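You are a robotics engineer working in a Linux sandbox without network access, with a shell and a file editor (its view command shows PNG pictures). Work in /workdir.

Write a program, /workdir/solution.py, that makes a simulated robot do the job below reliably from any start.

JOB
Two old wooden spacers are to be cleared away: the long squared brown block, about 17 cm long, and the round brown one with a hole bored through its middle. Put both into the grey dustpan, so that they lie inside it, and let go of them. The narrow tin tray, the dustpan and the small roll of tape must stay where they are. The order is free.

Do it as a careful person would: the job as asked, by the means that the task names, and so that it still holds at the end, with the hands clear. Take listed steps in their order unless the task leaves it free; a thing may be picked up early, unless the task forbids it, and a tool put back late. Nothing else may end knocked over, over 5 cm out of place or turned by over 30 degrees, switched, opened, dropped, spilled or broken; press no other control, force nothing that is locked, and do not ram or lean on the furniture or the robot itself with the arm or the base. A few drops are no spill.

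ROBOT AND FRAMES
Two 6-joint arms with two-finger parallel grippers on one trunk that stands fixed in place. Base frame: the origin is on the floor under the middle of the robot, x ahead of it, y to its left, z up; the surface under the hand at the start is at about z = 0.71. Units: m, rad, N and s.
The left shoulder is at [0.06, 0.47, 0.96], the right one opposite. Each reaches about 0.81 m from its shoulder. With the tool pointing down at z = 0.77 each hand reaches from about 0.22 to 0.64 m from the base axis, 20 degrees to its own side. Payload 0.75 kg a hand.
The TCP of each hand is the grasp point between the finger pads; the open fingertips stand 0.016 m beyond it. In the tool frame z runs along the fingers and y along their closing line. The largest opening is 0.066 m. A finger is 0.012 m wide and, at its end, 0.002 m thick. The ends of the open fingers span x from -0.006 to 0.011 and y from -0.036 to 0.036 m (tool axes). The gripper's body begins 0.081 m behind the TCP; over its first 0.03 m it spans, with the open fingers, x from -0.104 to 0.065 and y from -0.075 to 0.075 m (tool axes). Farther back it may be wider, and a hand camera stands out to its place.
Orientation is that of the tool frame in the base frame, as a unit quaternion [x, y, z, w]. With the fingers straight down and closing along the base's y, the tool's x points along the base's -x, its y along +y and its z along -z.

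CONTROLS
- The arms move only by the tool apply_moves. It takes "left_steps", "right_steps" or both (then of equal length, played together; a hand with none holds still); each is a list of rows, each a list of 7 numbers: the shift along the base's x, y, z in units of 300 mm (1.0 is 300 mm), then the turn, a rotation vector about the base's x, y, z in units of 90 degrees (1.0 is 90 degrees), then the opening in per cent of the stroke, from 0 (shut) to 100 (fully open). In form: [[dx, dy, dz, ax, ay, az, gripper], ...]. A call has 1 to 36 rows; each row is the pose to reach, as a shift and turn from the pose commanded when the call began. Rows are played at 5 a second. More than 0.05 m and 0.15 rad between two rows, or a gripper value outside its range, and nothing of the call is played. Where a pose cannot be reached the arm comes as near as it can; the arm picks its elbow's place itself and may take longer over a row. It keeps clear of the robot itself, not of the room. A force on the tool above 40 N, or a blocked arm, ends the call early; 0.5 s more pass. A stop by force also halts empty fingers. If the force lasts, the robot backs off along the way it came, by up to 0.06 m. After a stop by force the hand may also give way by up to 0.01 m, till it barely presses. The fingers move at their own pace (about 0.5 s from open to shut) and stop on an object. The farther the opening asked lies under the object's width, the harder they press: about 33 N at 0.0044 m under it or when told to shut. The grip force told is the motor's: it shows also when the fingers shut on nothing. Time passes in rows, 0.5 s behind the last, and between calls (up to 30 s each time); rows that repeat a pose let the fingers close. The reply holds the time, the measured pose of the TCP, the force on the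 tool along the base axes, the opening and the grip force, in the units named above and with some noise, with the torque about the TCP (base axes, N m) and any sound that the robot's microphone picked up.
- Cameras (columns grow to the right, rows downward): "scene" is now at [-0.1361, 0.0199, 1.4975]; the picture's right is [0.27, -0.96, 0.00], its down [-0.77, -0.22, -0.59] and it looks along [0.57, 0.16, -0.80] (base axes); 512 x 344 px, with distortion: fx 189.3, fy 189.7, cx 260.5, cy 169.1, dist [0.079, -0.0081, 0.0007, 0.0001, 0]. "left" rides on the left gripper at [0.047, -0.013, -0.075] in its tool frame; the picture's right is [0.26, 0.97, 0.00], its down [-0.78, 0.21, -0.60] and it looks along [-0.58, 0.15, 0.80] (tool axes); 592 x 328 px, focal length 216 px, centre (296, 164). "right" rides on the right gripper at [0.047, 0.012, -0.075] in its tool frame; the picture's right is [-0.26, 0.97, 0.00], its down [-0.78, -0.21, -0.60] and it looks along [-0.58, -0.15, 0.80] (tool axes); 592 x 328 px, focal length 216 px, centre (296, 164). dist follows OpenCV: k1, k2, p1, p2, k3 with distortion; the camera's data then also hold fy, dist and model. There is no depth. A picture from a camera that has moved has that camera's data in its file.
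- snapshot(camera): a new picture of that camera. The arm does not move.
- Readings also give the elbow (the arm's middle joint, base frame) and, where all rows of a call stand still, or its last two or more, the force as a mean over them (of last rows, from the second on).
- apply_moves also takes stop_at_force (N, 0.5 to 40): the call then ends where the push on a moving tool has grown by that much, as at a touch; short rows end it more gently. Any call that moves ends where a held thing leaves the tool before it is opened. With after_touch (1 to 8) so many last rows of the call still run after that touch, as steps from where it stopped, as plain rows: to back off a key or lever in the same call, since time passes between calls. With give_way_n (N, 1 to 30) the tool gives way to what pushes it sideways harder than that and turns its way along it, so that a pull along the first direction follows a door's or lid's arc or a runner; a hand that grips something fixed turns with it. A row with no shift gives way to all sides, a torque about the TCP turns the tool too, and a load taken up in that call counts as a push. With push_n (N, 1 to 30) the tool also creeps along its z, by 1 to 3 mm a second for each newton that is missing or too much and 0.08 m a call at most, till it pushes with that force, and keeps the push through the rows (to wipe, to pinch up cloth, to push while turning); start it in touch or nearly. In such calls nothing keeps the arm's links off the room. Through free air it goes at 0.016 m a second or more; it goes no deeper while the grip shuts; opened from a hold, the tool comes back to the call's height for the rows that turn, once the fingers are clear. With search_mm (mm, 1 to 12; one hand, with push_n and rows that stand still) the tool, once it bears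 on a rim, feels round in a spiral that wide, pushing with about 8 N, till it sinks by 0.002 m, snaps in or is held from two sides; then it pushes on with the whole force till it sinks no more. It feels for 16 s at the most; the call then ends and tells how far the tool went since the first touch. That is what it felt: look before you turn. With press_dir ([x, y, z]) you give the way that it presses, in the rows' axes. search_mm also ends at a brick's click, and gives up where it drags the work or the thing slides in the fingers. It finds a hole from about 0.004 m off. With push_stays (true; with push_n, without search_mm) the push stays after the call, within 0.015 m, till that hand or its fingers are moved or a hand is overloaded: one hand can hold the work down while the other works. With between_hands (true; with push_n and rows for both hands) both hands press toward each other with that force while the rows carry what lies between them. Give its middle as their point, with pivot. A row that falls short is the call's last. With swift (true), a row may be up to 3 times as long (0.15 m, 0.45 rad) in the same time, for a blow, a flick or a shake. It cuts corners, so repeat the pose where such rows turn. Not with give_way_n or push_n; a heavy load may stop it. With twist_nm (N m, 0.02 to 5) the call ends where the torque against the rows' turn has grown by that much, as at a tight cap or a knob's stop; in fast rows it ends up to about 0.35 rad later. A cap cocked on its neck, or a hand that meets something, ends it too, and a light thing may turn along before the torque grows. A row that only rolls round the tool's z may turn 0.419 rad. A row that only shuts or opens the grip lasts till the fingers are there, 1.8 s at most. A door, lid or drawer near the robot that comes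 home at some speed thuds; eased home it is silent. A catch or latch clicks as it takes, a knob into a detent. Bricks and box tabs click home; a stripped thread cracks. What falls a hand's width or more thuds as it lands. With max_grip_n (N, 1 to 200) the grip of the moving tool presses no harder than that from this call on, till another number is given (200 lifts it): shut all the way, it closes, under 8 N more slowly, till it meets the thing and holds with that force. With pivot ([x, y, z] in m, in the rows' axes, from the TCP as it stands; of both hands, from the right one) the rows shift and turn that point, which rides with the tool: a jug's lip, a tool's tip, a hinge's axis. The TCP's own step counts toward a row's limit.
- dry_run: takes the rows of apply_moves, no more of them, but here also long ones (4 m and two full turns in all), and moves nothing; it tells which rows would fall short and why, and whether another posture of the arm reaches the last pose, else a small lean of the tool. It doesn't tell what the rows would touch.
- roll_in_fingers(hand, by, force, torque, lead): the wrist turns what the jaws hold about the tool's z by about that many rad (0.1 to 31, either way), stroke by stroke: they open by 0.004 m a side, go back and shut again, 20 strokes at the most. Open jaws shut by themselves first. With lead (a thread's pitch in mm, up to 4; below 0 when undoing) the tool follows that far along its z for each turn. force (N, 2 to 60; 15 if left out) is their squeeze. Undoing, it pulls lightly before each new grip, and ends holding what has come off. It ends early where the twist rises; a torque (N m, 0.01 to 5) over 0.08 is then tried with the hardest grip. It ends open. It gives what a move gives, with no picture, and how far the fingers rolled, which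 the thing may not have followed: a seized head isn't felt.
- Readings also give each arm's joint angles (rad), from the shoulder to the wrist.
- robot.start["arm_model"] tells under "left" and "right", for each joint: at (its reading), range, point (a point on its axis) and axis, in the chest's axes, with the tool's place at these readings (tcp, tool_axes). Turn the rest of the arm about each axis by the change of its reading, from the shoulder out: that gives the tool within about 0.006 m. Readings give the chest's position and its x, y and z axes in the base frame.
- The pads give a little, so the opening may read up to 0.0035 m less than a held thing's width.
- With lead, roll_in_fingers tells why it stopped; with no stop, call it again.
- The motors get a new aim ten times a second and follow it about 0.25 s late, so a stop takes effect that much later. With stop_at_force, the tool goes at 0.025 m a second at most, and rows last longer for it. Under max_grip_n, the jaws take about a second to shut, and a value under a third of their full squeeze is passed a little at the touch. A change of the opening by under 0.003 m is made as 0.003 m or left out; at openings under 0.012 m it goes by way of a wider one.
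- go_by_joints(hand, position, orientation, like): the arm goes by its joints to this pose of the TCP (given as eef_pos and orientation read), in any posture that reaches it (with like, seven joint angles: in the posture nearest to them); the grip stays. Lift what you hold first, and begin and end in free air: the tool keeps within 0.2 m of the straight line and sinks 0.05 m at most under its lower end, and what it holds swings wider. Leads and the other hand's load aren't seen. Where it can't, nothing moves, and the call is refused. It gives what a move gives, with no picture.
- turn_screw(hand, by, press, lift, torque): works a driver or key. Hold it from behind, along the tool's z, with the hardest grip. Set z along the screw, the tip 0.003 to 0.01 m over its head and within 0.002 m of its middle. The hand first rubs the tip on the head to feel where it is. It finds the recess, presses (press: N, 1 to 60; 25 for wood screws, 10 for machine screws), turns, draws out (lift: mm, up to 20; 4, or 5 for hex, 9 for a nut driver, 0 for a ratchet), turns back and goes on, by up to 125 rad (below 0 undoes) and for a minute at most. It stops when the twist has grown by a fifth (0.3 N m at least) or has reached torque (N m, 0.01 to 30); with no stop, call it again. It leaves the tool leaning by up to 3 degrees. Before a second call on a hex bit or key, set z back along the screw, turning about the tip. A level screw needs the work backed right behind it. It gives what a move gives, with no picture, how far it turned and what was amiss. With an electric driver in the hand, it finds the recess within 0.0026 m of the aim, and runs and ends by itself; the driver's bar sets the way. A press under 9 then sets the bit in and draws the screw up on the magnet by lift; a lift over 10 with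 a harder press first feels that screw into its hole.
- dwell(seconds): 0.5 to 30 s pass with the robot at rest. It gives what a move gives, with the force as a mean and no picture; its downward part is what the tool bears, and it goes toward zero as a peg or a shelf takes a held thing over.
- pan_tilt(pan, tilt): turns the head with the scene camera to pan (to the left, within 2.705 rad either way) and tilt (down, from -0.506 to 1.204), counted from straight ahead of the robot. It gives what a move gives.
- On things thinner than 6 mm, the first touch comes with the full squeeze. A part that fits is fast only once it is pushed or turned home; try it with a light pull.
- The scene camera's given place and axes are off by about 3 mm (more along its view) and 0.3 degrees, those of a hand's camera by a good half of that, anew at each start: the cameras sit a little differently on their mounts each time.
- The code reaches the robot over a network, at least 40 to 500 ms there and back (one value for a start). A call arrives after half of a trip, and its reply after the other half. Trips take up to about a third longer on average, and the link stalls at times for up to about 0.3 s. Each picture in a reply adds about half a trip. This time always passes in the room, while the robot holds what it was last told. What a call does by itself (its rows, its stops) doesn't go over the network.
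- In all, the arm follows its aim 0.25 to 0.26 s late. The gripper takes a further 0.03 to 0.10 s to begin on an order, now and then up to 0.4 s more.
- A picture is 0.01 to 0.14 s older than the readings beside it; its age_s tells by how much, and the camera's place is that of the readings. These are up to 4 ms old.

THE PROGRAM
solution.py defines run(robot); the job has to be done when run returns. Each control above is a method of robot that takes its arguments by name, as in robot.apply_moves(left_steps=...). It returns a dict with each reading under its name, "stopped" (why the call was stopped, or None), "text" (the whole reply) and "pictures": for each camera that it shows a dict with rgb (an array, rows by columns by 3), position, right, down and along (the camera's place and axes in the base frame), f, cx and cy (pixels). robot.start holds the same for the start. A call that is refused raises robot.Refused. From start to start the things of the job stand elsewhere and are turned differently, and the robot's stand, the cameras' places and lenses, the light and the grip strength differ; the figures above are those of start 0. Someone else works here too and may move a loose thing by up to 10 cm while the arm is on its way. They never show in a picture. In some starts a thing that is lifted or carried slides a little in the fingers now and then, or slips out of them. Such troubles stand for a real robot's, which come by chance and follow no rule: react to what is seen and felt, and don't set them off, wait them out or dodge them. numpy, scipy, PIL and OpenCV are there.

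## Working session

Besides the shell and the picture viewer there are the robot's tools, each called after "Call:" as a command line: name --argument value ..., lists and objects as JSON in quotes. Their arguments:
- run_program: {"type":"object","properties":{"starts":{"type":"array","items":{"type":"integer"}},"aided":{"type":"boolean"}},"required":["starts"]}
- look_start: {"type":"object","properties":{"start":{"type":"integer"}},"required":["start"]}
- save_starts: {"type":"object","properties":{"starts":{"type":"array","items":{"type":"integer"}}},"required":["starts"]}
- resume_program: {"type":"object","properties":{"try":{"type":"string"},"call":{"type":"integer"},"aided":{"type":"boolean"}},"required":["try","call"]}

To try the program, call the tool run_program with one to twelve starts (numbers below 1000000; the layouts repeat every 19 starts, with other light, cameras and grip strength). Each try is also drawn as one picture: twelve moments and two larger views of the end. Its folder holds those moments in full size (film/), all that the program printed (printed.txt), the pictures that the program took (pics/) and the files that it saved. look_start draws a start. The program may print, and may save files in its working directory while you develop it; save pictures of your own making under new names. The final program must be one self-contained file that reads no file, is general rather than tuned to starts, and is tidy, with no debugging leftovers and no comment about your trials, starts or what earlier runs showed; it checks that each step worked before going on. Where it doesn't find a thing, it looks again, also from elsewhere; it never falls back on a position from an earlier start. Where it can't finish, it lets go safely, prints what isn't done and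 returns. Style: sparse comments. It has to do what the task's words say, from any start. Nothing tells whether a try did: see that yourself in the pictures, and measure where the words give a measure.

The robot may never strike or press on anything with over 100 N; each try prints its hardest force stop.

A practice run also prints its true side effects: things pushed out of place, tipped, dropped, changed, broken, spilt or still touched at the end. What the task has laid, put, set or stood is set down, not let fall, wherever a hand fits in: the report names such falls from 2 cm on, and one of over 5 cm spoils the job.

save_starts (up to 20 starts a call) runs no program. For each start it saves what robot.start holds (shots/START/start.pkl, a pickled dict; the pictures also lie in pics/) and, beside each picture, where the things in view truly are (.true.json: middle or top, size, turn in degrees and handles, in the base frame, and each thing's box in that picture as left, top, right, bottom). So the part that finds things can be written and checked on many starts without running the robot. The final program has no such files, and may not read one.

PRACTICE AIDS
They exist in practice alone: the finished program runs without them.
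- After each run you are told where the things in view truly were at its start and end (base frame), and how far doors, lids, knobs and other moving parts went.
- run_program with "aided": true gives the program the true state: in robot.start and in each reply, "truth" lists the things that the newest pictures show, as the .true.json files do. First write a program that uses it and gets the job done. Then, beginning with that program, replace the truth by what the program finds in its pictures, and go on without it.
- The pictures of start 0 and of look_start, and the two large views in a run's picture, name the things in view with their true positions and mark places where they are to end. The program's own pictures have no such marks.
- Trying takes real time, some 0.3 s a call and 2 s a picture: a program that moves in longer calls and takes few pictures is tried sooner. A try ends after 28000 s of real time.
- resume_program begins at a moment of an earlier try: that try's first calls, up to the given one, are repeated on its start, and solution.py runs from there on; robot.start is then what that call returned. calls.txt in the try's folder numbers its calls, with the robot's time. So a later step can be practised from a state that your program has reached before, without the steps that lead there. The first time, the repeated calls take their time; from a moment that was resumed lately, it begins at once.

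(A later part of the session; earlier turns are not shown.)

```bash
cd /workdir && cat src/c_arm.py src/d_plan.py
```

```text
# ---------------------------------------------------------------- the arms' geometry

UPPER_ARM, FOREARM, HAND_LENGTH = 0.306, 0.3, 0.2
SHOULDERS = {"left": np.array([0.06, 0.47, 0.96]), "right": np.array([0.06, -0.47, 0.96])}
DOWN = np.diag([-1.0, 1.0, -1.0])


def gripper_points(opening):
    """Points on the outside of the fingers, their rail and the cameras, in the tool frame."""
    z = np.array([0.016, 0.004, -0.008, -0.02, -0.035, -0.048])
    half = np.interp(-z, (-0.016, 0.035, 0.048), (0.006, 0.021, 0.03))
    outer = opening / 2 + np.interp(-z, (-0.016, 0.035), (0.002, 0.026))
    return np.vstack([np.c_[sx * half, sy * outer, z] for sx in (-1, 1) for sy in (-1, 1)]
                     + [grid((-0.02, 0.02), (-0.075, 0.075), [-0.078]), grid((0.05, 0.065), (-0.022, 0.022), [-0.074]),
                        grid((-0.075, -0.105), (-0.022, 0.022), [-0.095]), grid([-0.12], (-0.022, 0.022), [-0.115])])


def posture(hand, p, R):
    """The wrist's distance from the shoulder and the six joint angles, elbow up, for any number of tool poses."""
    fingers, closing = R[..., 2], R[..., 1]
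    wrist = p - HAND_LENGTH * fingers - SHOULDERS[hand]
    reach = np.linalg.norm(wrist, axis=-1)
    d = np.clip(reach, 0.05, UPPER_ARM + FOREARM)
    rise = np.arcsin(wrist[..., 2] / reach)
    upper = rise + np.arccos(np.clip((UPPER_ARM ** 2 + d * d - FOREARM ** 2) / (2 * UPPER_ARM * d), -1, 1))
    lower = rise - np.arccos(np.clip((FOREARM ** 2 + d * d - UPPER_ARM ** 2) / (2 * FOREARM * d), -1, 1))
    outward = unit(wrist * [1, 1, 0])
    forearm = outward * np.cos(lower)[..., None] + UP * np.sin(lower)[..., None]
    hinge, elbow_hinge = unit(np.cross(forearm, fingers)), np.cross(UP, outward)
    return reach, np.stack([
        np.arctan2(wrist[..., 1], wrist[..., 0]), upper, upper - lower,
        np.arctan2(dot(np.cross(elbow_hinge, hinge), forearm), dot(elbow_hinge, hinge)),
        np.arccos(np.clip(dot(forearm, fingers), -1, 1)),
        np.arctan2(dot(np.cross(hinge, closing), fingers), dot(hinge, closing))], -1)


def over(value, limit, scale):
    return (np.maximum(value - limit, 0) / scale) ** 2


def posture_cost(hand, p, R):
    reach, q = posture(hand, p, R)
    twist, bend, roll = np.abs(q[..., 3]), q[..., 4], np.abs(q[..., 5])
    cost = (over(reach, 0.54, 0.035) + over(0.26, reach, 0.04) + over(0.7, bend, 0.3)
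            + over(twist, 0.5, 0.8) + over(roll, 1.2, 2.0))
    nearest = (R[..., 0, :] @ gripper_points(MAX_OPENING).T).min(-1) + p[..., 0]
    allowed = (reach < MAX_REACH) & (bend > 0.25) & (bend < 2.05) & (roll < 2.85) & (nearest > ROBOT_FRONT)
    return np.where(allowed, cost, np.inf)


def route(hand, start, goal, load=np.zeros((0, 3))):
    """Poses from start to goal that turn the way the wrist can go and keep the load off the robot."""
    short = wrap(np.arctan2(*goal.R[1::-1, 1]) - np.arctan2(*start.R[1::-1, 1]))
    options = []
    for swing in (short, short - np.copysign(2 * np.pi, short)):
        rest = rotvec(turn(-UP * swing) @ goal.R @ start.R.T)
        count = 2 + int(max(np.linalg.norm(goal.p - start.p) / 0.024, (abs(swing) + np.linalg.norm(rest)) / 0.085))
        t = np.linspace(0, 1, count + 1)[:, None]
        t = t * t * (3 - 2 * t)
        R = turn(t * UP * swing) @ turn(t * rest) @ start.R
        sway = R[:, :, 2] - (1 - t) * start.R[:, 2] - t * goal.R[:, 2]
        p = (1 - t) * start.p + t * goal.p + HAND_LENGTH * sway * [1, 1, 0]
        nearest = (R[:, 0] @ np.r_[gripper_points(MAX_OPENING), load].T).min(1) + p[:, 0]
        p[:, 0] += np.maximum(min(ROBOT_FRONT, nearest[0], nearest[-1]) - nearest, 0)
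        jump = np.abs(np.diff(posture(hand, p, R)[1][:, 5])).max()
        options.append((jump > np.pi, [Pose(*pose) for pose in zip(p[1:], R[1:])]))
    return min(options, key=lambda option: option[0])[1]


# ---------------------------------------------------------------- planning

@dataclass
class Thing:
    form: Form
    pose: Pose

    @property
    def corners(self):
        return self.pose(self.form.shape.corners)

    def distance(self, points):
        q = np.abs(self.pose.inv()(points))
        if self.form.name == "wheel":
            return np.maximum(np.hypot(q[..., 0], q[..., 1]) - WHEEL_R, q[..., 2] - WHEEL_H / 2)
        return (q - self.form.size / 2).max(-1)


@dataclass
class Pan:
    pose: Pose

    def distance(self, points):
        x, y, z = np.moveaxis(self.pose.inv()(points), -1, 0)
        y = np.abs(y)
        height = np.interp(x, (PAN_KINK, PAN_WALL_END), (PAN_H, 0.004))
        side = np.max([y - PAN_HALF, PAN_HALF - PAN_SHEET - y, PAN_BACK - x, x - PAN_WALL_END, z - height], 0)
        back = np.max([y - PAN_HALF, PAN_BACK - x, x - PAN_BACK - PAN_TEETH, z - PAN_H], 0)
        handle = np.max([y - 0.013, PAN_HANDLE - x, x - PAN_BACK, z - PAN_HANDLE_H], 0)
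        return np.min([side, back, handle], 0)

    def holds(self, thing):
        local = self.pose.inv() @ thing.pose
        x, y, _ = local(thing.form.shape.corners).T
        return (x.min() > PAN_BACK - 0.006 and x.max() < PAN_FRONT and np.abs(y).max() < PAN_HALF + 0.004
                and local.p[0] < PAN_LIP - 0.035)


@dataclass
class Grip:
    """The tool in the frame of the thing, and the opening for getting on and off."""
    tool: Pose
    opening: float
    cost: float


def grips(form):
    wheel = form.name == "wheel"
    found = []
    for degrees in range(-24, 25, 6) if wheel else range(-30, 31, 10):
        tilt = np.radians(degrees)
        R = turn([0, -tilt, 0]) @ DOWN
        depth = min(0.028, form.size[2] - 0.009) - (0.004 * abs(degrees) / 24 if wheel else 0)
        for offset in (-0.04, 0.04) if wheel else (-0.02, -0.01, 0.0, 0.01, 0.02):
            x, y = (1.09 * depth * np.tan(tilt), offset) if wheel else (offset + 0.4 * depth * np.tan(tilt), 0)
            tool = Pose(np.array([x, y, form.size[2] / 2 - depth]) - FINGERTIP * R[:, 2], R)
            cost = (degrees / 17) ** 2 if wheel else (degrees / 25) ** 2 + (offset / 0.022) ** 2
            found.append(Grip(tool, min(form.width + (0.023 if wheel else 0.017), MAX_OPENING), cost))
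    return found


def risk(obstacles, points):
    gap = np.min([obstacle.distance(points).min(-1) for obstacle in obstacles], 0)
    return np.where(gap > -0.002, 10 * np.exp(-gap / 0.005), np.inf)


def carried(p, R, points):
    return p[:, None] + points @ R.transpose(0, 2, 1)


def turns(form):
    return np.radians(np.arange(0, 360, 10 if form.name == "wheel" else 180))


def plan_pick(hand, thing, grip, obstacles):
    """The cheapest way of laying the grip on the thing: its cost, and the thing's pose turned to suit."""
    R = thing.pose.R @ turn(turns(thing.form)[:, None] * UP)
    p, tool_R = thing.pose.p + R @ grip.tool.p, R @ grip.tool.R
    cost = np.max([posture_cost(hand, p + shift, tool_R) for shift in (0, UP * CARRY, -0.07 * tool_R[..., 2])], 0)
    cost += np.minimum(risk(obstacles, carried(p, tool_R, gripper_points(grip.opening))), 20)
    return cost.min(), Pose(thing.pose.p, R[cost.argmin()])


class Spots:
    """Places for a thing in a frame on the bench, each in every turn, level or leaning for reach."""

    def __init__(self, form, frame, places, obstacles, in_pan):
        self.form, self.frame, self.obstacles, self.in_pan = form, frame, obstacles, in_pan
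        self.slide = frame.R[:, 0] * (0.012 if in_pan and form.name == "block" else 0.0)
        self.floor = BENCH + (PAN_SHEET if in_pan else 0.0)
        p = frame(np.c_[places[:, :2], np.full(len(places), form.size[2] / 2 + PAN_SHEET)])
        R = frame.R @ turn(places[:, 2:] * UP)
        cost = risk(obstacles, carried(p + self.slide, R, form.skin))
        if in_pan:
            cost += over(frame.inv()(carried(p, R, form.skin))[..., 0].max(1), PAN_LIP - 0.01, 0.025)
        keep = np.isfinite(cost)
        spins = turn(turns(form)[:, None] * UP)
        self.p, self.cost = np.repeat(p[keep], len(spins), 0), np.repeat(cost[keep], len(spins))
        self.R = (R[keep, None] @ spins).reshape(-1, 3, 3)
        self.leaning = {hand: self.lean(hand) for hand in HANDS}

    def lean(self, hand):
        axes = [unit(np.cross(self.p - SHOULDERS[hand], UP))]
        if self.form.name == "block":
            axes.append(self.R[..., 0] * np.sign(dot(self.R[..., 0], axes[0]))[:, None])
        leans = [(axes[0], 0)] + list(itertools.product(axes, (4, 8, 12)))
        R = np.concatenate([turn(axis * np.radians(degrees)) @ self.R for axis, degrees in leans])
        height = (R[:, 2] @ self.form.shape.corners.T).max(1)
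        p = np.c_[np.tile(self.p[:, :2], (len(leans), 1)), self.floor + height]
        cost = np.concatenate([self.cost + (degrees / 9) ** 2 for _, degrees in leans])
        return p, R, cost + over(height, self.form.size[2] / 2, 0.012)

    def best(self, hand, grip, near=None):
        """The cheapest place for a thing held so: its cost and the thing's pose there."""
        p, R, cost = self.leaning[hand]
        tool_p, tool_R = p + R @ grip.tool.p, R @ grip.tool.R
        cost = cost + np.maximum(posture_cost(hand, tool_p, tool_R),
                                 posture_cost(hand, tool_p + self.slide + UP * CARRY, tool_R))
        if near is not None:
            cost += 0.5 * (3 - dot(tool_R, near.R).sum(-1))
        good = np.argsort(cost)[:400]
        cost = cost[good] + risk(self.obstacles, carried(tool_p[good], tool_R[good], gripper_points(grip.opening)))
        if not np.isfinite(cost).any():
            return np.inf, None
        return cost.min(), Pose(p[good[cost.argmin()]], R[good[cost.argmin()]])


def pan_spots(form, pan, others, side=0):
    if form.name == "wheel":
        places = grid(np.arange(0.038, 0.085, 0.007), np.arange(-0.042, 0.043, 0.006), [0])
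    else:
        x = PAN_BACK + PAN_TEETH + 0.004 + BLOCK[0] / 2
        ys = np.array([0.074, 0.08] if side else [0.062, 0.068, 0.074, 0.08, 0.086]) - (form.width - BLOCK[1]) / 3
        places = grid([x], side * ys if side else np.r_[ys, -ys], np.radians([-5, 0, 5]))
    return Spots(form, pan.pose, places, [pan] + others, True)


@dataclass
class Move:
    cost: float
    hand: str = None
    thing: Thing = None
    grip: Grip = None
    spots: Spots = None
    goal: Pose = None


def plan_move(thing, spots, hands=HANDS):
    best = Move(np.inf)
    for hand, grip in itertools.product(hands, sorted(grips(thing.form), key=lambda g: g.cost)):
        cost, pose = plan_pick(hand, thing, grip, spots.obstacles)
        if cost + grip.cost < best.cost:
            more, goal = spots.best(hand, grip)
            if cost + grip.cost + more < best.cost:
                best = Move(cost + grip.cost + more, hand, Thing(thing.form, pose), grip, spots, goal)
    return best


def plan_delivery(thing, spots, bare):
    """The next move of a thing: into the pan, or to where the other hand can take it on."""
    best = plan_move(thing, spots)
    if best.cost < RELAY_COST or not len(bare):
        return best
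    farthest = np.max([np.linalg.norm(bare - s[:2], axis=1) for s in SHOULDERS.values()], 0)
    p = np.c_[bare, np.full(len(bare), BENCH + 0.003)]
    inside = (np.abs(spots.frame.inv()(p)[:, :2] - [0.064, 0]) < [0.19, 0.2]).all(1)
    room = np.min([obstacle.distance(p) for obstacle in spots.obstacles], 0) - thing.form.size[0] / 2
    cost = np.where(inside | (room < 0.02), np.inf, over(farthest, 0.5, 0.04) + over(0.05, room, 0.025))
    if np.isinf(cost.min()):
        return best
    places = grid(*bare[cost.argmin(), :, None], thing.form.yaws)
    halfway = Spots(thing.form, Pose.level(0, 0, BENCH), places, spots.obstacles, False)
    for giver, taker in (HANDS, HANDS[::-1]):
        first = plan_move(thing, halfway, [giver])
        if first.cost + RELAY_COST < best.cost:
            second = plan_move(Thing(thing.form, Pose.level(*first.goal.p, first.goal.yaw)), spots, [taker])
            if first.cost + second.cost + RELAY_COST < best.cost:
                best = replace(first, cost=first.cost + second.cost + RELAY_COST)
    return best


def plan_next(pan, block, wheel, bare):
    """The block goes in first, along a side wall, on the side that suits both things best."""
    def wheel_beside(placed):
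        return plan_delivery(wheel, pan_spots(wheel.form, pan, [placed]), bare)

    if pan.holds(wheel):
        move = plan_delivery(block, pan_spots(block.form, pan, [wheel]), bare)
        if move.cost < MAX_COST:
            return move
        return plan_move(wheel, pan_spots(wheel.form, pan, [block], side=1))
    if pan.holds(block):
        move = wheel_beside(block)
        if move.cost < MAX_COST:
            return move
    options = []
    for side in (-1, 1):
        spots = pan_spots(block.form, pan, [wheel], side)
        move = plan_delivery(block, spots, bare)
        if np.isfinite(move.cost):
            middle = spots.p.mean(0)
            later = wheel_beside(Thing(block.form, Pose.level(*middle, pan.pose.yaw)))
            options.append((move.cost + min(later.cost, 2 * MAX_COST), move))
    return min(options, key=lambda option: option[0])[1] if options else Move(np.inf)
```

```bash
cd /workdir && cat src/e_move.py src/f_job.py dbg.py
```

```text
# ---------------------------------------------------------------- moving

class Trouble(Exception):
    """A step did not work out."""


def reachable(hand, pose):
    """The pose, leaning outward as far as is needed to bring the wrist within reach."""
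    axis = unit(np.cross(pose.p - SHOULDERS[hand], UP))
    for _ in range(30):
        if posture(hand, pose.p, pose.R)[0] < FULL_REACH:
            break
        pose = pose.moved(0, 0.01 * axis)
    return pose


class Arm:
    """One arm. aim is the pose commanded, told the pose read, skew the tilt that the reading misses."""

    def __init__(self, robot, hand):
        self.robot, self.hand = robot, hand
        self.read(robot.start)
        self.aim, self.jaws, self.skew = self.told, MAX_OPENING, np.zeros(3)

    def read(self, reply):
        self.told = Pose(np.array(reply[f"{self.hand}_eef_pos"], float),
                         Rotation.from_quat(reply[f"{self.hand}_orientation"]).as_matrix())
        self.opening, self.elbow = reply[f"{self.hand}_opening"], np.array(reply[f"{self.hand}_elbow"], float)

    @property
    def pose(self):
        return self.told.moved(0, self.skew)

    @property
    def holding(self):
        return self.jaws == 0 and self.opening > 0.015

    def play(self, poses):
        for k in range(0, len(poses), 20):
            part = poses[k:k + 20]
            rows = [[*shift / 0.3, *spin / (np.pi / 2), 100 * self.jaws / MAX_OPENING]
                    for shift, spin in map(self.aim.to, part)]
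            reply = self.robot.apply_moves(**{f"{self.hand}_steps": np.array(rows).tolist()})
            self.read(reply)
            self.aim = part[-1]
            if reply["stopped"]:
                self.aim = self.told
                raise Trouble(f"the {self.hand} arm stopped: {reply['stopped']}")

    def set_jaws(self, opening):
        self.jaws = opening
        self.play([self.aim] * 4)

    def travel(self, goal, load=np.zeros((0, 3))):
        self.skew = np.zeros(3)
        self.play([reachable(self.hand, pose) for pose in route(self.hand, self.aim, goal, load)])

    def nudge(self, goal):
        """A short move by what is missing, so that the joints' lag is kept out of it."""
        shift, spin = self.aim.to(reachable(self.hand, self.aim.moved(*self.pose.to(goal))))
        count = 1 + int(max(np.linalg.norm(shift) / 0.012, np.linalg.norm(spin) / 0.06))
        self.play([self.aim.moved(shift * t, spin * t) for t in np.r_[np.arange(1, count + 1) / count, 1]])

    def settle(self, goal, way):
        """Gets onto the line through the goal along the way."""
        for _ in range(3):
            miss = goal.p - self.pose.p
            miss -= way * (miss @ way)
            if np.linalg.norm(miss) < 0.0025 and np.linalg.norm(self.pose.to(goal)[1]) < 0.1:
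                return
            self.nudge(Pose(self.pose.p + miss, goal.R))

    def advance(self, goal, way, step):
        """Goes along the way to the goal in steps. False where something holds the tool back."""
        length = (goal.p - self.pose.p) @ way
        count = max(1, round(length / step))
        behind = 0.0
        for k in range(1, count + 1):
            target = goal.moved(-way * length * (1 - k / count))
            self.nudge(target)
            before, behind = behind, (target.p - self.pose.p) @ way
            if behind > 0.008 and behind > before + 0.4 * step and k > 1:
                return False
        return True

    def rise(self, shift):
        goal = self.pose.moved(shift)
        for _ in range(3):
            if (goal.p - self.pose.p) @ unit(shift) > 0.006:
                self.nudge(goal)

    def lower(self):
        """Goes down until the load rests, and takes the push off again."""
        pressed = 0.0
        for _ in range(14):
            goal = self.pose.moved(-0.005 * UP)
            self.nudge(goal)
            pressed = max(0.0, pressed + self.pose.p[2] - goal.p[2] - 0.001)
            if pressed > 0.006:
                return self.nudge(self.pose.moved(UP * pressed))
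        raise Trouble("the load found nothing to rest on")

    def let_go(self, opening):
        self.set_jaws(opening)
        self.rise(-0.05 * self.pose.R[:, 2])
        self.rise(UP * 0.05)

    def park(self):
        goal = Pose(PARK * [1, np.sign(SHOULDERS[self.hand][1]), 1], DOWN)
        if max(map(np.linalg.norm, self.aim.to(goal))) > 0.02:
            self.travel(goal)

    def look(self):
        view = View(self.robot.snapshot(camera=self.hand)["pictures"][self.hand])
        view.eye, view.axes = (self.pose @ self.told.inv())(view.eye), view.axes @ turn(self.skew).T
        for side in (-1, 1):
            view.hide(self.pose(finger_points(self.opening, side)), 5)
        return view

    def hide_in(self, view):
        wrist, bulk = self.pose([0, 0, -HAND_LENGTH]), box((0.07, 0.07, 0.07))
        view.hide(np.r_[self.pose(gripper_points(self.opening)), wrist + bulk], 3)
        for a, b in ((wrist, self.elbow), (self.elbow, SHOULDERS[self.hand])):
            view.hide(np.r_[a + bulk, b + bulk], 3)

    def level_by(self, landmark):
        """Takes the tilt of something that stands level for skew. Gives the change to all that was seen with it."""
        before = self.pose
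        self.skew = self.skew + np.cross(landmark.R[:, 2], UP)
        self.skew *= min(1, MAX_SKEW / max(np.linalg.norm(self.skew), 1e-9))
        return self.pose @ before.inv()


# ---------------------------------------------------------------- the job

def sight(view, shape, guess, tool, slack, search):
    """Finds a shape in a hand camera's picture, up to search metres from the guess."""
    steps = np.arange(-search, search + 0.001, 0.003)
    yaws = (-0.08, 0.0, 0.08) if slack[5] > 0.01 else (0.0,)
    _, start = max((best_shift(view, shape, guess.moved(0, UP * yaw), grid(steps, steps, [0]), 5) for yaw in yaws),
                   key=lambda s: s[0])
    return fit(view, shape, start, slack, (14, 10, 7, 5, 4, 4), prior=guess, pivot=tool.p, tolerance=2.5)


def free_yaw(form):
    return 0.1 if form.name == "block" else 1e-4


class Job:
    def __init__(self, robot):
        self.robot = robot
        self.arms = {hand: Arm(robot, hand) for hand in HANDS}
        self.forms = dict(FORMS)
        self.pan, self.things, self.bare = None, {}, None

    def head_view(self):
        return View(self.robot.snapshot(camera="scene")["pictures"]["scene"])

    def top_views(self):
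        for pan, tilt in HEAD_POSES:
            self.robot.pan_tilt(pan=pan, tilt=tilt)
            yield TopView(self.head_view())

    def survey(self):
        for arm in self.arms.values():
            arm.park()
        last = self.pan and self.pan.pose
        self.pan, self.things, self.bare = None, {}, None
        for top in self.top_views():
            for name in FORMS:
                if name not in self.things and (found := top.find_wood(self.forms[name])):
                    self.things[name] = Thing(found[0], found[1].pose)
            for thing in self.things.values():
                top.view.hide(thing.corners, 2)
            if self.pan is None and (found := top.find_pan(last)):
                self.pan, self.bare = Pan(found.pose), top.bare(0.07)
            if self.pan and len(self.things) == len(FORMS):
                return
        raise Trouble("not everything is in sight")

    def check_pan(self, arm, load):
        view = self.head_view()
        arm.hide_in(view)
        for thing in {**self.things, load.form.name: load}.values():
            view.hide(thing.corners, 3)
        found = TopView(view).find_pan(self.pan.pose)
        if found and np.abs(found.pose(PAN_SHAPE.corners) - self.pan.pose(PAN_SHAPE.corners)).max() > 0.02:
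            raise Trouble("the dustpan is not where it was seen")

    def locate(self, arm, thing, forms):
        view, fits = arm.look(), []
        for form in forms:
            guess = thing.pose.moved(UP * (form.size[2] - thing.form.size[2]) / 2)
            found = sight(view, form.shape, guess, arm.pose, (0.02, 0.02, 0.008, 0.06, 0.06, free_yaw(form)), 0.03)
            fits.append((found.quality - 0.1 * ((found.pose.p[2] - guess.p[2]) / 0.015) ** 2, form, found))
        _, form, found = max(fits, key=lambda f: f[0])
        if found.quality < 0.55 or found.seen < 0.25:
            raise Trouble(f"the {form.name} is not where it was seen")
        if form is not thing.form:
            self.forms[form.name] = [form]
            raise Trouble(f"the {form.name} lies on its other side")
        return Thing(form, arm.level_by(found.pose) @ found.pose)

    def grasp(self, arm, thing, grip):
        """Shuts the fingers on the thing and gives the grip that came of it."""
        def tool(back):
            return thing.pose @ grip.tool @ Pose.level(0, 0, -back)

        arm.jaws = grip.opening
        arm.travel(tool(0.125))
        arm.travel(tool(0.09))
        thing = self.locate(arm, thing, self.forms[thing.form.name])
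        arm.nudge(tool(0.06))
        arm.nudge(tool(0.038))
        thing = self.locate(arm, thing, [thing.form])
        way = tool(0).R[:, 2]
        arm.settle(tool(0), way)
        if not arm.advance(tool(0), way, 0.012):
            raise Trouble(f"the fingers did not get round the {thing.form.name}")
        arm.set_jaws(0)
        self.forms = dict(FORMS)
        if abs(arm.opening - thing.form.width) > 0.009:
            raise Trouble(f"the grip on the {thing.form.name} is not right")
        held = thing.pose.inv() @ arm.pose
        held.p[1] = grip.tool.p[1]
        return replace(grip, tool=held)

    def check_grip(self, arm, form, grip):
        """The grip as it now is: the load may have slid in the fingers."""
        if not arm.holding:
            raise Trouble(f"the {form.name} has slipped out")
        found = sight(arm.look(), form.shape, arm.pose @ grip.tool.inv(), arm.pose,
                      (0.008, 0.008, 0.005, 0.1, 0.1, free_yaw(form) / 3), 0.012)
        return replace(grip, tool=found.pose.inv() @ arm.pose) if found.quality > 0.55 else grip

    def place(self, arm, form, grip, spots):
        for near in (False, True, True):
            grip = self.check_grip(arm, form, grip)
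            _, goal = spots.best(arm.hand, grip, arm.pose if near else None)
            if goal is None:
                raise Trouble(f"no place for the {form.name} is within reach")
            tool = goal @ grip.tool
            hover = tool.moved(spots.slide + UP * CARRY)
            shift, spin = map(np.linalg.norm, arm.pose.to(hover))
            if near and shift < 0.035 and spin < 0.3:
                break
            arm.travel(hover, grip.tool.inv()(form.shape.corners))
        self.check_pan(arm, Thing(form, arm.pose @ grip.tool.inv()))
        arm.nudge(tool.moved(spots.slide + UP * 0.066))
        arm.settle(tool.moved(spots.slide), UP)
        clear = arm.advance(tool.moved(spots.slide + UP * 0.034), -UP, 0.011)
        if not (clear and arm.advance(tool.moved(UP * 0.018), -UP, 0.008)):
            raise Trouble(f"the {form.name} met something on its way down")
        arm.lower()

    def put_back(self, arm, source):
        arm.rise(UP * max(0.0, source.p[2] + CARRY - arm.pose.p[2]))
        arm.travel(source.moved(UP * CARRY))
        arm.advance(source.moved(UP * 0.018), -UP, 0.015)
        arm.lower()

    def carry_out(self, move):
        arm, source = self.arms[move.hand], None
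        try:
            grip = self.grasp(arm, move.thing, move.grip)
            source = arm.told
            arm.rise(UP * CARRY)
            self.place(arm, move.thing.form, grip, move.spots)
        except Trouble as trouble:
            print(trouble)
            if source and arm.holding:
                self.put_back(arm, source)
        finally:
            arm.let_go(move.grip.opening)

    def left_to_do(self):
        return [name for name in FORMS if not (self.pan and name in self.things and self.pan.holds(self.things[name]))]

    def work(self):
        for moves_left in range(MAX_MOVES, -1, -1):
            try:
                self.survey()
                if not (self.left_to_do() and moves_left):
                    return
                move = plan_next(self.pan, self.things["block"], self.things["wheel"], self.bare)
                if move.hand is None:
                    return print("nothing more is within reach")
                self.carry_out(move)
            except Trouble as trouble:
                print(trouble)


def run(robot):
    job = Job(robot)
    job.work()
    undone = job.left_to_do()
    print(f"Not done: not seen in the dustpan: {', '.join(undone)}." if undone else "Both lie in the dustpan.")


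# ======== development only
import pickle, traceback, time as _time
_run = run
class _Proxy:
    def __init__(s, robot):
        s.robot = robot; s.start = robot.start; s.log = []; s.Refused = robot.Refused
    def __getattr__(s, name):
        def call(**kw):
            try:
                r = getattr(s.robot, name)(**kw)
            except s.robot.Refused as e:
                s.log.append((name, kw, ('refused', str(e)))); raise
            s.log.append((name, kw, r)); return r
        return call
def run(robot):
    p = _Proxy(robot); t0 = _time.process_time()
    try:
        _run(p)
    except BaseException:
        print(traceback.format_exc())
    print('calls', len(p.log), 'cpu %.0f' % (_time.process_time() - t0), 't', [r['t'] for _, _, r in p.log if isinstance(r, dict) and 't' in r][-1:])
    pickle.dump((robot.start, p.log), open('log.pkl', 'wb'))
```

```bash
cd /workdir && cat replay.py && cat t6.py && cat t4.py && cat t3.py && cat solution.py | head -60 && ls runs runs/010_start1
```

```text
"""replay.py RUN [-v]: re-runs the try's own solution on its log, drawing every fit."""
import sys,pickle,glob,types,numpy as np,cv2
from dev import tile,tr,tpose,draw
np.set_printoptions(precision=1,suppress=True,linewidth=220)
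def load(run):
    a,_,b=str(run).partition('.');d=glob.glob(f'/workdir/runs/{int(a):03d}_start{b or "*"}')[0]
    src=open(d+'/solution.py').read().split('# ======== development only')[0]
    m=types.ModuleType('m');sys.modules['m']=m;exec(compile(src,'m','exec'),m.__dict__)
    return d,m,pickle.load(open(d+'/log.pkl','rb'))
def I(v): return ','.join('%d'%round(x) for x in v)
def near(r,p):
    T=[t for t in r.get('truth',[]) if 'wood' in t['name']]
    if not T: return ''
    t=min(T,key=lambda t:np.linalg.norm(t['centre']-p))
    return '| %s y%d t%d'%(I((t['centre']-p)*1000),t['yaw'],t['tilt'])
class End(BaseException): pass
def replay(run,verbose=True,quiet=False):
    d,m,(start,log)=load(run)
    class R:
        class Refused(Exception): pass
        def __init__(s): s.start=start;s.i=0
        def __getattr__(s,name):
            def call(**kw):
                if s.i>=len(log): raise End
                n,k,r=log[s.i];s.i+=1
                assert n==name,(s.i,n,name)
                if isinstance(r,tuple): raise R.Refused(r[1])
                return r
            return call
    robot=R();ims={};fits=[]
    def draw(view,shape,pose,col,text=''):
        k=1
        if robot.i not in ims: ims[robot.i]=[cv2.putText(view.rgb[...,::-1].astype('u1').copy(),str(robot.i),(4,16),0,.6,(0,255,255),2),0]
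        im=ims[robot.i][0];ims[robot.i][1]+=1
        P,n,c=m.outline(view,shape,pose);uv=view.project(pose(P));ok=view.sample(uv)[:,5]>.99
        for (u,v),o in zip(uv,ok):
            if abs(u)<5000 and abs(v)<5000: cv2.circle(im,(int(round(u)),int(round(v))),1 if view.dist is None else 0,col if o else (0,0,255),-1)
        cv2.putText(im,text,(4,16+14*ims[robot.i][1]),0,.45,(0,255,255),1)
    sight=m.sight
    def sight2(view,shape,guess,tool,*a,**k):
        f=sight(view,shape,guess,tool,*a,**k);s,w=guess.to(f.pose)
        name='pan' if shape is m.PAN_SHAPE else 'wheel' if len(shape.corners)>20 else 'block'
        fits.append((robot.i,name,f,guess))
        if not quiet: print('   #%d sight %s q %.2f seen %.2f'%(robot.i,name,f.quality,f.seen),I(s*1000),'rot',I(np.degrees(w)),'rel',I((f.pose.p-tool.p)*1000))
        draw(view,shape,f.pose,(0,255,0),'%s %.2f %.2f'%(name,f.quality,f.seen));return f
    m.sight=sight2
    fp,fw=m.TopView.find_pan,m.TopView.find_wood
    def fp2(s,*a,**k):
        f=fp(s,*a,**k)
        if not quiet: print('   #%d scene pan'%robot.i,f and '%s %d q%.2f s%.2f'%(I(f.pose.p[:2]*1000),np.degrees(f.pose.yaw),f.quality,f.seen))
        draw(s.view,m.PAN_SHAPE,f.pose if f else m.Pose.level(9,9,0),(0,255,0),'pan %.2f'%f.quality if f else 'no pan');return f
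    def fw2(s,forms,*a,**k):
        f=fw(s,forms,*a,**k)
        if not quiet: print('   #%d scene'%robot.i,forms[0].name,f and '%s %d q%.2f w%.3f'%(I(f[1].pose.p*1000),np.degrees(f[1].pose.yaw),f[1].quality,f[0].width))
        if f: draw(s.view,f[0].shape,f[1].pose,(255,255,0),'%s %.2f'%(f[0].name,f[1].quality))
        return f
    m.TopView.find_pan,m.TopView.find_wood=fp2,fw2
    play=m.Arm.play
    def play2(s,poses,*a,**k):
        b=s.told;a0=s.aim;st=[f.f_code.co_name for f in frames()]
        try: return play(s,poses,*a,**k)
        finally:
            r=log[robot.i-1][2];h=s.hand
            if verbose: print('#%d'%robot.i,h[0],'/'.join(st[:2][::-1]),'at',I(s.told.p*1000),'cmd',I((poses[-1].p-a0.p)*1000),'got',I((s.told.p-b.p)*1000),'lag',I((s.told.p-s.aim.p)*1000),'F',I(r[h+'_force']),'op %.1f'%(1000*s.opening),'r %.3f'%m.posture(h,s.told.p,s.told.R)[0],near(r,s.told.p),(r['stopped'] or '')[:70])
    def frames():
        f=sys._getframe(2)
        while f and f.f_code.co_filename=='m': yield f;f=f.f_back
    m.Arm.play=play2
    pn=m.plan_next
    def pn2(pan,*a,**k):
        mv=pn(pan,*a,**k)
        if not quiet:
            import t4;print('   PLAN',t4.show(mv,pan))
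        return mv
    m.plan_next=pn2
    try: m.run(robot)
    except End: print('log ended')
    return [v[0] for v in ims.values()],fits
if __name__=='__main__':
    ims,_=replay(sys.argv[1],'-v' in sys.argv)
    cv2.imwrite('/workdir/pics/a.png',tile(ims[:12],3))
    if len(ims)>12: cv2.imwrite('/workdir/pics/b.png',tile(ims[12:24],3))
from replay import *
from lib import *
C=pickle.load(open('h1.pkl','rb'))+pickle.load(open('h2.pkl','rb'));out=[];E=[]
for c in C:
    v=View(c['pic']);tool=Pose(*c['tool']);ld=Pose(*c['load']);pan=Pose(*c['pan']);form=FORMS[c['name']][0]
    tp=tpose(c['T'],'pan');tl=tpose(c['T'],c['name'])
    for s in(-1,1): v.hide(tool(finger_points(c['opening'],s)),1)
    v.hide(tool(np.r_[grid((-.03,.065),(-.075,.075),(-.075,-.12)),grid((-.105,.03),(-.025,.025),(-.09,-.2))]),1)
    f=fit(v,form.shape,ld,(0.01,0.01,0.003,0.03,0.03,0.04 if c['name']=='block' else 1e-4),(4,3,2,2),tolerance=1.0)
    e0=(ld.p-pan.p)-(tl.p-tp.p);e1=(f.pose.p-pan.p)-(tl.p-tp.p)
    print(c['run'],c['i'],c['name'],'panerr',I((pan.p-tp.p)[:2]*1000),'loaderr',I((ld.p-tl.p)*1000),'rel before',I(e0*1000),'after',I(e1*1000),'q%.2f s%.2f'%(f.quality,f.seen), 'yaw %.0f %.0f'%tuple(np.degrees(wrap(p.yaw-tl.yaw-pan.yaw+tp.yaw,np.pi)) for p in(ld,f.pose)) if c['name']=='block' else '')
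    E.append(np.r_[e0,e1]*1000)
    im=draw(v,form.shape,f.pose,None,4);cc=(v.project(ld.p)*4).astype(int);out.append(im[cc[1]-130:cc[1]+130,cc[0]-150:cc[0]+150])
print(np.mean(E,0),np.std(E,0))
cv2.imwrite('pics/a.png',tile(out[:18],6))
from dev import *
from lib import *
import time,sys
np.set_printoptions(precision=3,suppress=True,linewidth=200)
def show(m,pan):
    if m.hand is None: return 'NONE'
    t=m.goal@m.grip.tool;pk=m.thing.pose@m.grip.tool;r,q=posture(m.hand,t.p,t.R);r0,q0=posture(m.hand,pk.p,pk.R);l=pan.pose.inv()@m.goal
    return '%s %s c=%.1f tilt %d off %s lean %.0f reach %.3f>%.3f bend %.1f>%.1f roll %.1f>%.1f at %s'%(m.thing.form.name,m.hand[0],m.cost,round(np.degrees(np.arcsin(m.grip.tool.R[0,2]))),m.grip.tool.p[:2],np.degrees(np.arccos(min(1,m.goal.R[2,2]))),r0,r,q0[4],q[4],q0[5],q[5],l.p[:2] if m.spots.in_pan else 'RELAY %s'%m.goal.p[:2])
if __name__=='__main__':
  for s in range(19):
    T=truth(s);tv=TopView(View(S(s)['pictures']['scene']));bare=tv.bare(0.07)
    pan=Pan(tpose(T,'pan'));th={k:Thing(FORMS[k][0],tpose(T,k)) for k in FORMS};t0=time.time()
    for i in range(4):
        if all(pan.holds(t) for t in th.values()): break
        m=plan_next(pan,th['block'],th['wheel'],bare);print(s,show(m,pan),'%.1fs'%(time.time()-t0))
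        if m.hand is None: break
        th[m.thing.form.name]=Thing(m.thing.form,Pose.level(*m.goal.p[:2],0.743,m.goal.yaw))
from dev import *
from lib import *
import time
np.set_printoptions(precision=1,suppress=True,linewidth=200)
E={k:[] for k in('pan','block','wheel')};out=[];t0=time.time()
for s in range(57):
    v=View(S(s)['pictures']['scene']);T=truth(s);tv=TopView(v)
    res={'pan':(None,tv.find_pan()),'block':tv.find_wood(FORMS['block']),'wheel':tv.find_wood(FORMS['wheel'])}
    bad=False;im=None
    for k,r in res.items():
        if r is None or r[1] is None: print(s,k,'none');bad=True;continue
        f=r[1];t=tpose(T,k);e=np.r_[(f.pose.p-t.p)[:2]*1000,0 if k=='wheel' else np.degrees(wrap(f.pose.yaw-t.yaw,np.pi if k=='block' else 2*np.pi)),f.quality*100]
        im=draw(v,r[0].shape if r[0] else PAN_SHAPE,f.pose,im,2)
        if abs(e[:2]).max()>15 or abs(e[2])>4 or f.quality<.6 or (k=='block' and r[0].width>.04): print(s,k,e,r[0].width if r[0] else '');bad=True
        if abs(e[:2]).max()<30: E[k].append(e)
    if bad: out.append(cv2.putText((im if im is not None else cv2.resize(v.rgb[...,::-1].astype('u1'),None,fx=2,fy=2))[130:480,230:830].copy(),str(s),(5,20),0,.7,(0,0,255),2))
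for k in E: print(k,len(E[k]),np.mean(E[k],0),np.std(E[k],0),np.abs(E[k]).max(0))
print(time.time()-t0)
if out: cv2.imwrite('pics/a.png',tile(out[:12],3))
"""Puts the long wooden block and the bored wooden wheel into the dustpan."""
import itertools
from dataclasses import dataclass, field, replace

import cv2
import numpy as np
from scipy.spatial.transform import Rotation

BENCH = 0.71
UP = np.array([0.0, 0.0, 1.0])
HANDS = ("left", "right")

WHEEL_R, WHEEL_FACE_R, HOLE_R, WHEEL_H, WHEEL_BAND = 0.062, 0.055, 0.0216, 0.06, 0.043
BLOCK = np.array([0.17, 0.035, 0.05])

# The dustpan's frame: origin on the bench, x from the handle toward the lip.
PAN_BACK, PAN_KINK, PAN_LIP, PAN_WALL_END, PAN_FRONT = -0.043, 0.009, 0.126, 0.158, 0.1715
PAN_HALF, PAN_H, PAN_SHEET, PAN_TEETH = 0.12, 0.048, 0.003, 0.012
PAN_HANDLE, PAN_HANDLE_H = -0.1715, 0.064

MAX_OPENING, FINGERTIP = 0.066, 0.016
MAX_REACH, FULL_REACH = 0.595, 0.602
MAX_SKEW = 0.11
PARK = np.array([0.25, 0.52, 1.0])
HEAD_POSES = ((0.0, 0.9), (0.4, 1.0), (-0.4, 1.0))
MAX_MOVES = 6
ROBOT_FRONT = 0.2
CARRY = 0.09
RELAY_COST, MAX_COST = 2.0, 14.0


def turn(vector):
    return Rotation.from_rotvec(vector).as_matrix()


def rotvec(matrix):
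    return Rotation.from_matrix(matrix).as_rotvec()


def dot(a, b):
    return (a * b).sum(-1)


def unit(v):
    return v / np.maximum(np.linalg.norm(v, axis=-1, keepdims=True), 1e-9)


def wrap(angle, period=2 * np.pi):
    return (angle + period / 2) % period - period / 2


def grid(*axes):
    return np.stack(np.meshgrid(*axes, indexing="ij"), -1).reshape(-1, len(axes))


def box(size):
    return grid(*[(-s / 2, s / 2) for s in size])


def circle(radius, z, count=48):
runs:
002_start1
003_start5
004_start5
005_start3
008_start15
009_start2
010_start0
010_start1
010_start2
010_start3
010_start4
010_start5
010_start6
010_start7
010_start8
010_start9
011_start1

runs/010_start1:
calls.txt
film
film.png
log.pkl
pics
printed.txt
solution.py
```

```bash
cd /workdir && cat t7.py creep.py tt.py dev.py; cat runs/010_start1/printed.txt; head -50 runs/010_start1/calls.txt
```

```text
from replay import *
from lib import *
for s in range(10):
    d,m,(start,log)=load('10.%d'%s)
    for h in HANDS:
        P=lambda r:Pose(np.array(r[h+'_eef_pos']),Rotation.from_quat(r[h+'_orientation']).as_matrix())
        aim=P(start);V=[];qp=None
        for n,k,r in log:
            if n=='apply_moves' and h+'_steps' in k:
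                if r['stopped']: break
                row=np.array(k[h+'_steps'][-1]);aim=aim.moved(row[:3]*.3,row[3:6]*np.pi/2);t=P(r)
                F=np.array(r.get(h+'_mean force',r[h+'_force']));a=t([0,0,-.2])-SHOULDERS[h];tau=np.cross(a,F)@unit(np.cross(a,UP))
                q=posture(h,t.p,t.R)[1];qa=posture(h,aim.p,aim.R)[1]
                V.append((tau,q[1]-qa[1],0 if qp is None else q[1]-qp[1],row[6]==0,q[2]-qa[2],q[4]-qa[4]));qp=q
        V=np.array(V,float)
        if len(V)>8:
            c=np.polyfit(V[:,1],V[:,0],1);res=V[:,0]-np.polyval(c,V[:,1])
            f=lambda m:'%5.1f'%np.median(V[m,0]) if m.any() else '  -  '
            print(s,h[0],len(V),'k %.0f res %.2f'%(c[0],res.std()),'empty down/up',f((V[:,2]<-.01)&(V[:,3]==0)),f((V[:,2]>.01)&(V[:,3]==0)),'load',f((V[:,2]<-.01)&(V[:,3]==1)),f((V[:,2]>.01)&(V[:,3]==1)),'elbow band %.3f wrist %.3f'%(np.ptp(np.percentile(V[:,4],[5,95])),np.ptp(np.percentile(V[:,5],[5,95]))))
import sys
from replay import *
import lib
for run in sys.argv[1:]:
    d,m,(start,log)=load(run);print('==',run)
    T={};last={};t=0
    for i,(n,k,r) in enumerate(log,1):
        if not isinstance(r,dict) or 'truth' not in r: continue
        T.update(tr(r));t=r.get('t',t)
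        if 'dustpan' not in T or 'left_eef_pos' not in r: continue
        P=tpose(T,'pan')
        for nm,key in(('block','offcut'),('wheel','wheel')):
            if key not in tr(r): continue
            l=P.inv()@tpose(T,nm)
            if -0.06<l.p[0]<0.2 and abs(l.p[1])<0.13 and l.p[2]<0.045:
                dist=min(np.linalg.norm(np.array(r[h+'_eef_pos'])-T[key]['centre']) for h in('left','right'))
                if nm not in last or np.linalg.norm(l.p-last[nm])>0.0025:
                    print('  #%d t%.0f'%(i,t),nm,I(l.p*1000),'yaw %d'%np.degrees(lib.wrap(l.yaw,np.pi)),'tilt',T[key]['tilt'],T[key]['foot_top_z'],'hand %d'%(dist*1000),'pan',I(P.p[:2]*1000),T['dustpan']['yaw']);last[nm]=l.p
import sys
from replay import *
d,m,(start,log)=load(sys.argv[1]);h=sys.argv[2];name=sys.argv[3]
for i,(n,k,r) in enumerate(log,1):
    if isinstance(r,dict) and 'truth' in r and int(sys.argv[4])<=i<=int(sys.argv[5]):
        T=tr(r);t=T.get(name)
        print(i,n,np.array(r.get(h+'_eef_pos',[0,0,0]))*1000,t and {k:v for k,v in t.items() if k not in('name','box','size')})
import cv2,numpy as np,pickle,json
from scipy.spatial.transform import Rotation as Rot
def S(s): return pickle.load(open(f'/workdir/shots/{s}/start.pkl','rb'))
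def truth(s):
    T={}
    for c in ['scene','left','right']:
        for t in json.load(open(f'/workdir/shots/{s}/pics/000_{c}.true.json'))['things']: T[t['name'].split()[-1]]=t
    return T
def tr(r): return {t['name'].split()[-1]:t for t in r['truth']}
def proj(p,P,pos=None,R=None):
    if R is None: R=np.array([p['right'],p['down'],p['along']])
    if pos is None: pos=p['position']
    c=(np.asarray(P)-pos)@R.T
    x=c[...,0]/c[...,2];y=c[...,1]/c[...,2]
    if 'dist' in p:
        k1,k2,p1,p2,k3=p['dist'];r2=x*x+y*y;g=1+k1*r2+k2*r2**2+k3*r2**3
        x,y=x*g+2*p1*x*y+p2*(r2+2*x*x),y*g+p1*(r2+2*y*y)+2*p2*x*y
    return np.stack([p['f']*x+p['cx']-.5,p.get('fy',p['f'])*y+p['cy']-.5],-1)
def Rz(a): return Rot.from_euler('z',a,degrees=True).as_matrix()
def tile(ims,n):
    h=max(i.shape[0] for i in ims);w=max(i.shape[1] for i in ims)
    ims=[np.pad(i,((0,h-i.shape[0]),(0,w-i.shape[1]),(0,0))) for i in ims]
    while len(ims)%n: ims.append(ims[0]*0)
    return np.vstack([np.hstack(ims[i:i+n]) for i in range(0,len(ims),n)])
def draw(view,shape,pose,im=None,k=1,col=(0,255,0)):
    import lib
    if im is None: im=cv2.resize(view.rgb[...,::-1].astype('u1'),None,fx=k,fy=k,interpolation=cv2.INTER_CUBIC)
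    P,n,c=lib.outline(view,shape,pose)
    uv=view.project(pose(P));ok=view.sample(uv)[:,5]>.99
    for (u,v),o in zip((uv+.5)*k-.5,ok):
        if abs(u)<5000 and abs(v)<5000: cv2.circle(im,(int(round(u)),int(round(v))),1,col if o else (0,0,255),-1)
    return im
def tpose(T,name):
    import lib
    t=T[{'pan':'dustpan','block':'offcut'}.get(name,name)]
    return lib.Pose.level(*t['centre'][:2],0.71 if name=='pan' else t['centre'][2],np.radians(t['yaw']+(90 if name=='block' else 0)))
the right arm stopped: stopped in row 5 (right hand): the force on the tool passed its limit at 40 N (the readings are from after the stop); the commanded pose is now the measured one
the right arm stopped: stopped in row 2 (right hand): the force on the tool passed its limit at 40 N (the readings are from after the stop); the commanded pose is now the measured one
the right arm stopped: stopped in row 9 (right hand): the held thing left the tool; the commanded pose is now the measured one
the right arm stopped: stopped in row 9 (right hand): the force on the tool passed its limit at 40 N (the readings are from after the stop); the commanded pose is now the measured one
the right arm stopped: stopped in row 4 (right hand): the force on the tool passed its limit at 40 N (the readings are from after the stop); the commanded pose is now the measured one
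the wheel met something on its way down
the wheel met something on its way down
Not done: not seen in the dustpan: wheel.
calls 197 cpu 15 t [325.9]
1 4.7 s apply_moves
2 6.0 s apply_moves
3 8.9 s apply_moves
4 10.4 s pan_tilt
5 10.6 s snapshot
6 18.0 s apply_moves
7 19.3 s apply_moves
8 19.5 s snapshot
9 21.4 s apply_moves
10 22.7 s apply_moves
11 22.9 s snapshot
12 24.4 s apply_moves
13 25.5 s apply_moves
14 26.9 s apply_moves
15 28.6 s apply_moves
16 31.1 s apply_moves
17 32.4 s apply_moves
18 32.6 s snapshot
19 35.5 s apply_moves
20 35.7 s snapshot
21 36.1 s snapshot
22 37.8 s apply_moves
23 38.9 s apply_moves
24 40.2 s apply_moves
25 41.3 s apply_moves
26 42.7 s apply_moves
27 43.8 s apply_moves
28 44.9 s apply_moves
29 46.0 s apply_moves
30 47.1 s apply_moves
31 48.2 s apply_moves
32 49.4 s apply_moves
33 50.5 s apply_moves
34 53.0 s apply_moves
35 54.9 s apply_moves
36 56.2 s apply_moves
37 58.2 s apply_moves
38 62.5 s apply_moves
39 63.7 s pan_tilt
40 63.9 s snapshot
41 70.5 s apply_moves
42 72.4 s apply_moves
43 73.8 s apply_moves
44 74.0 s snapshot
45 75.8 s apply_moves
46 77.1 s apply_moves
47 77.3 s snapshot
48 78.8 s apply_moves
49 80.1 s apply_moves
50 81.4 s apply_moves
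```

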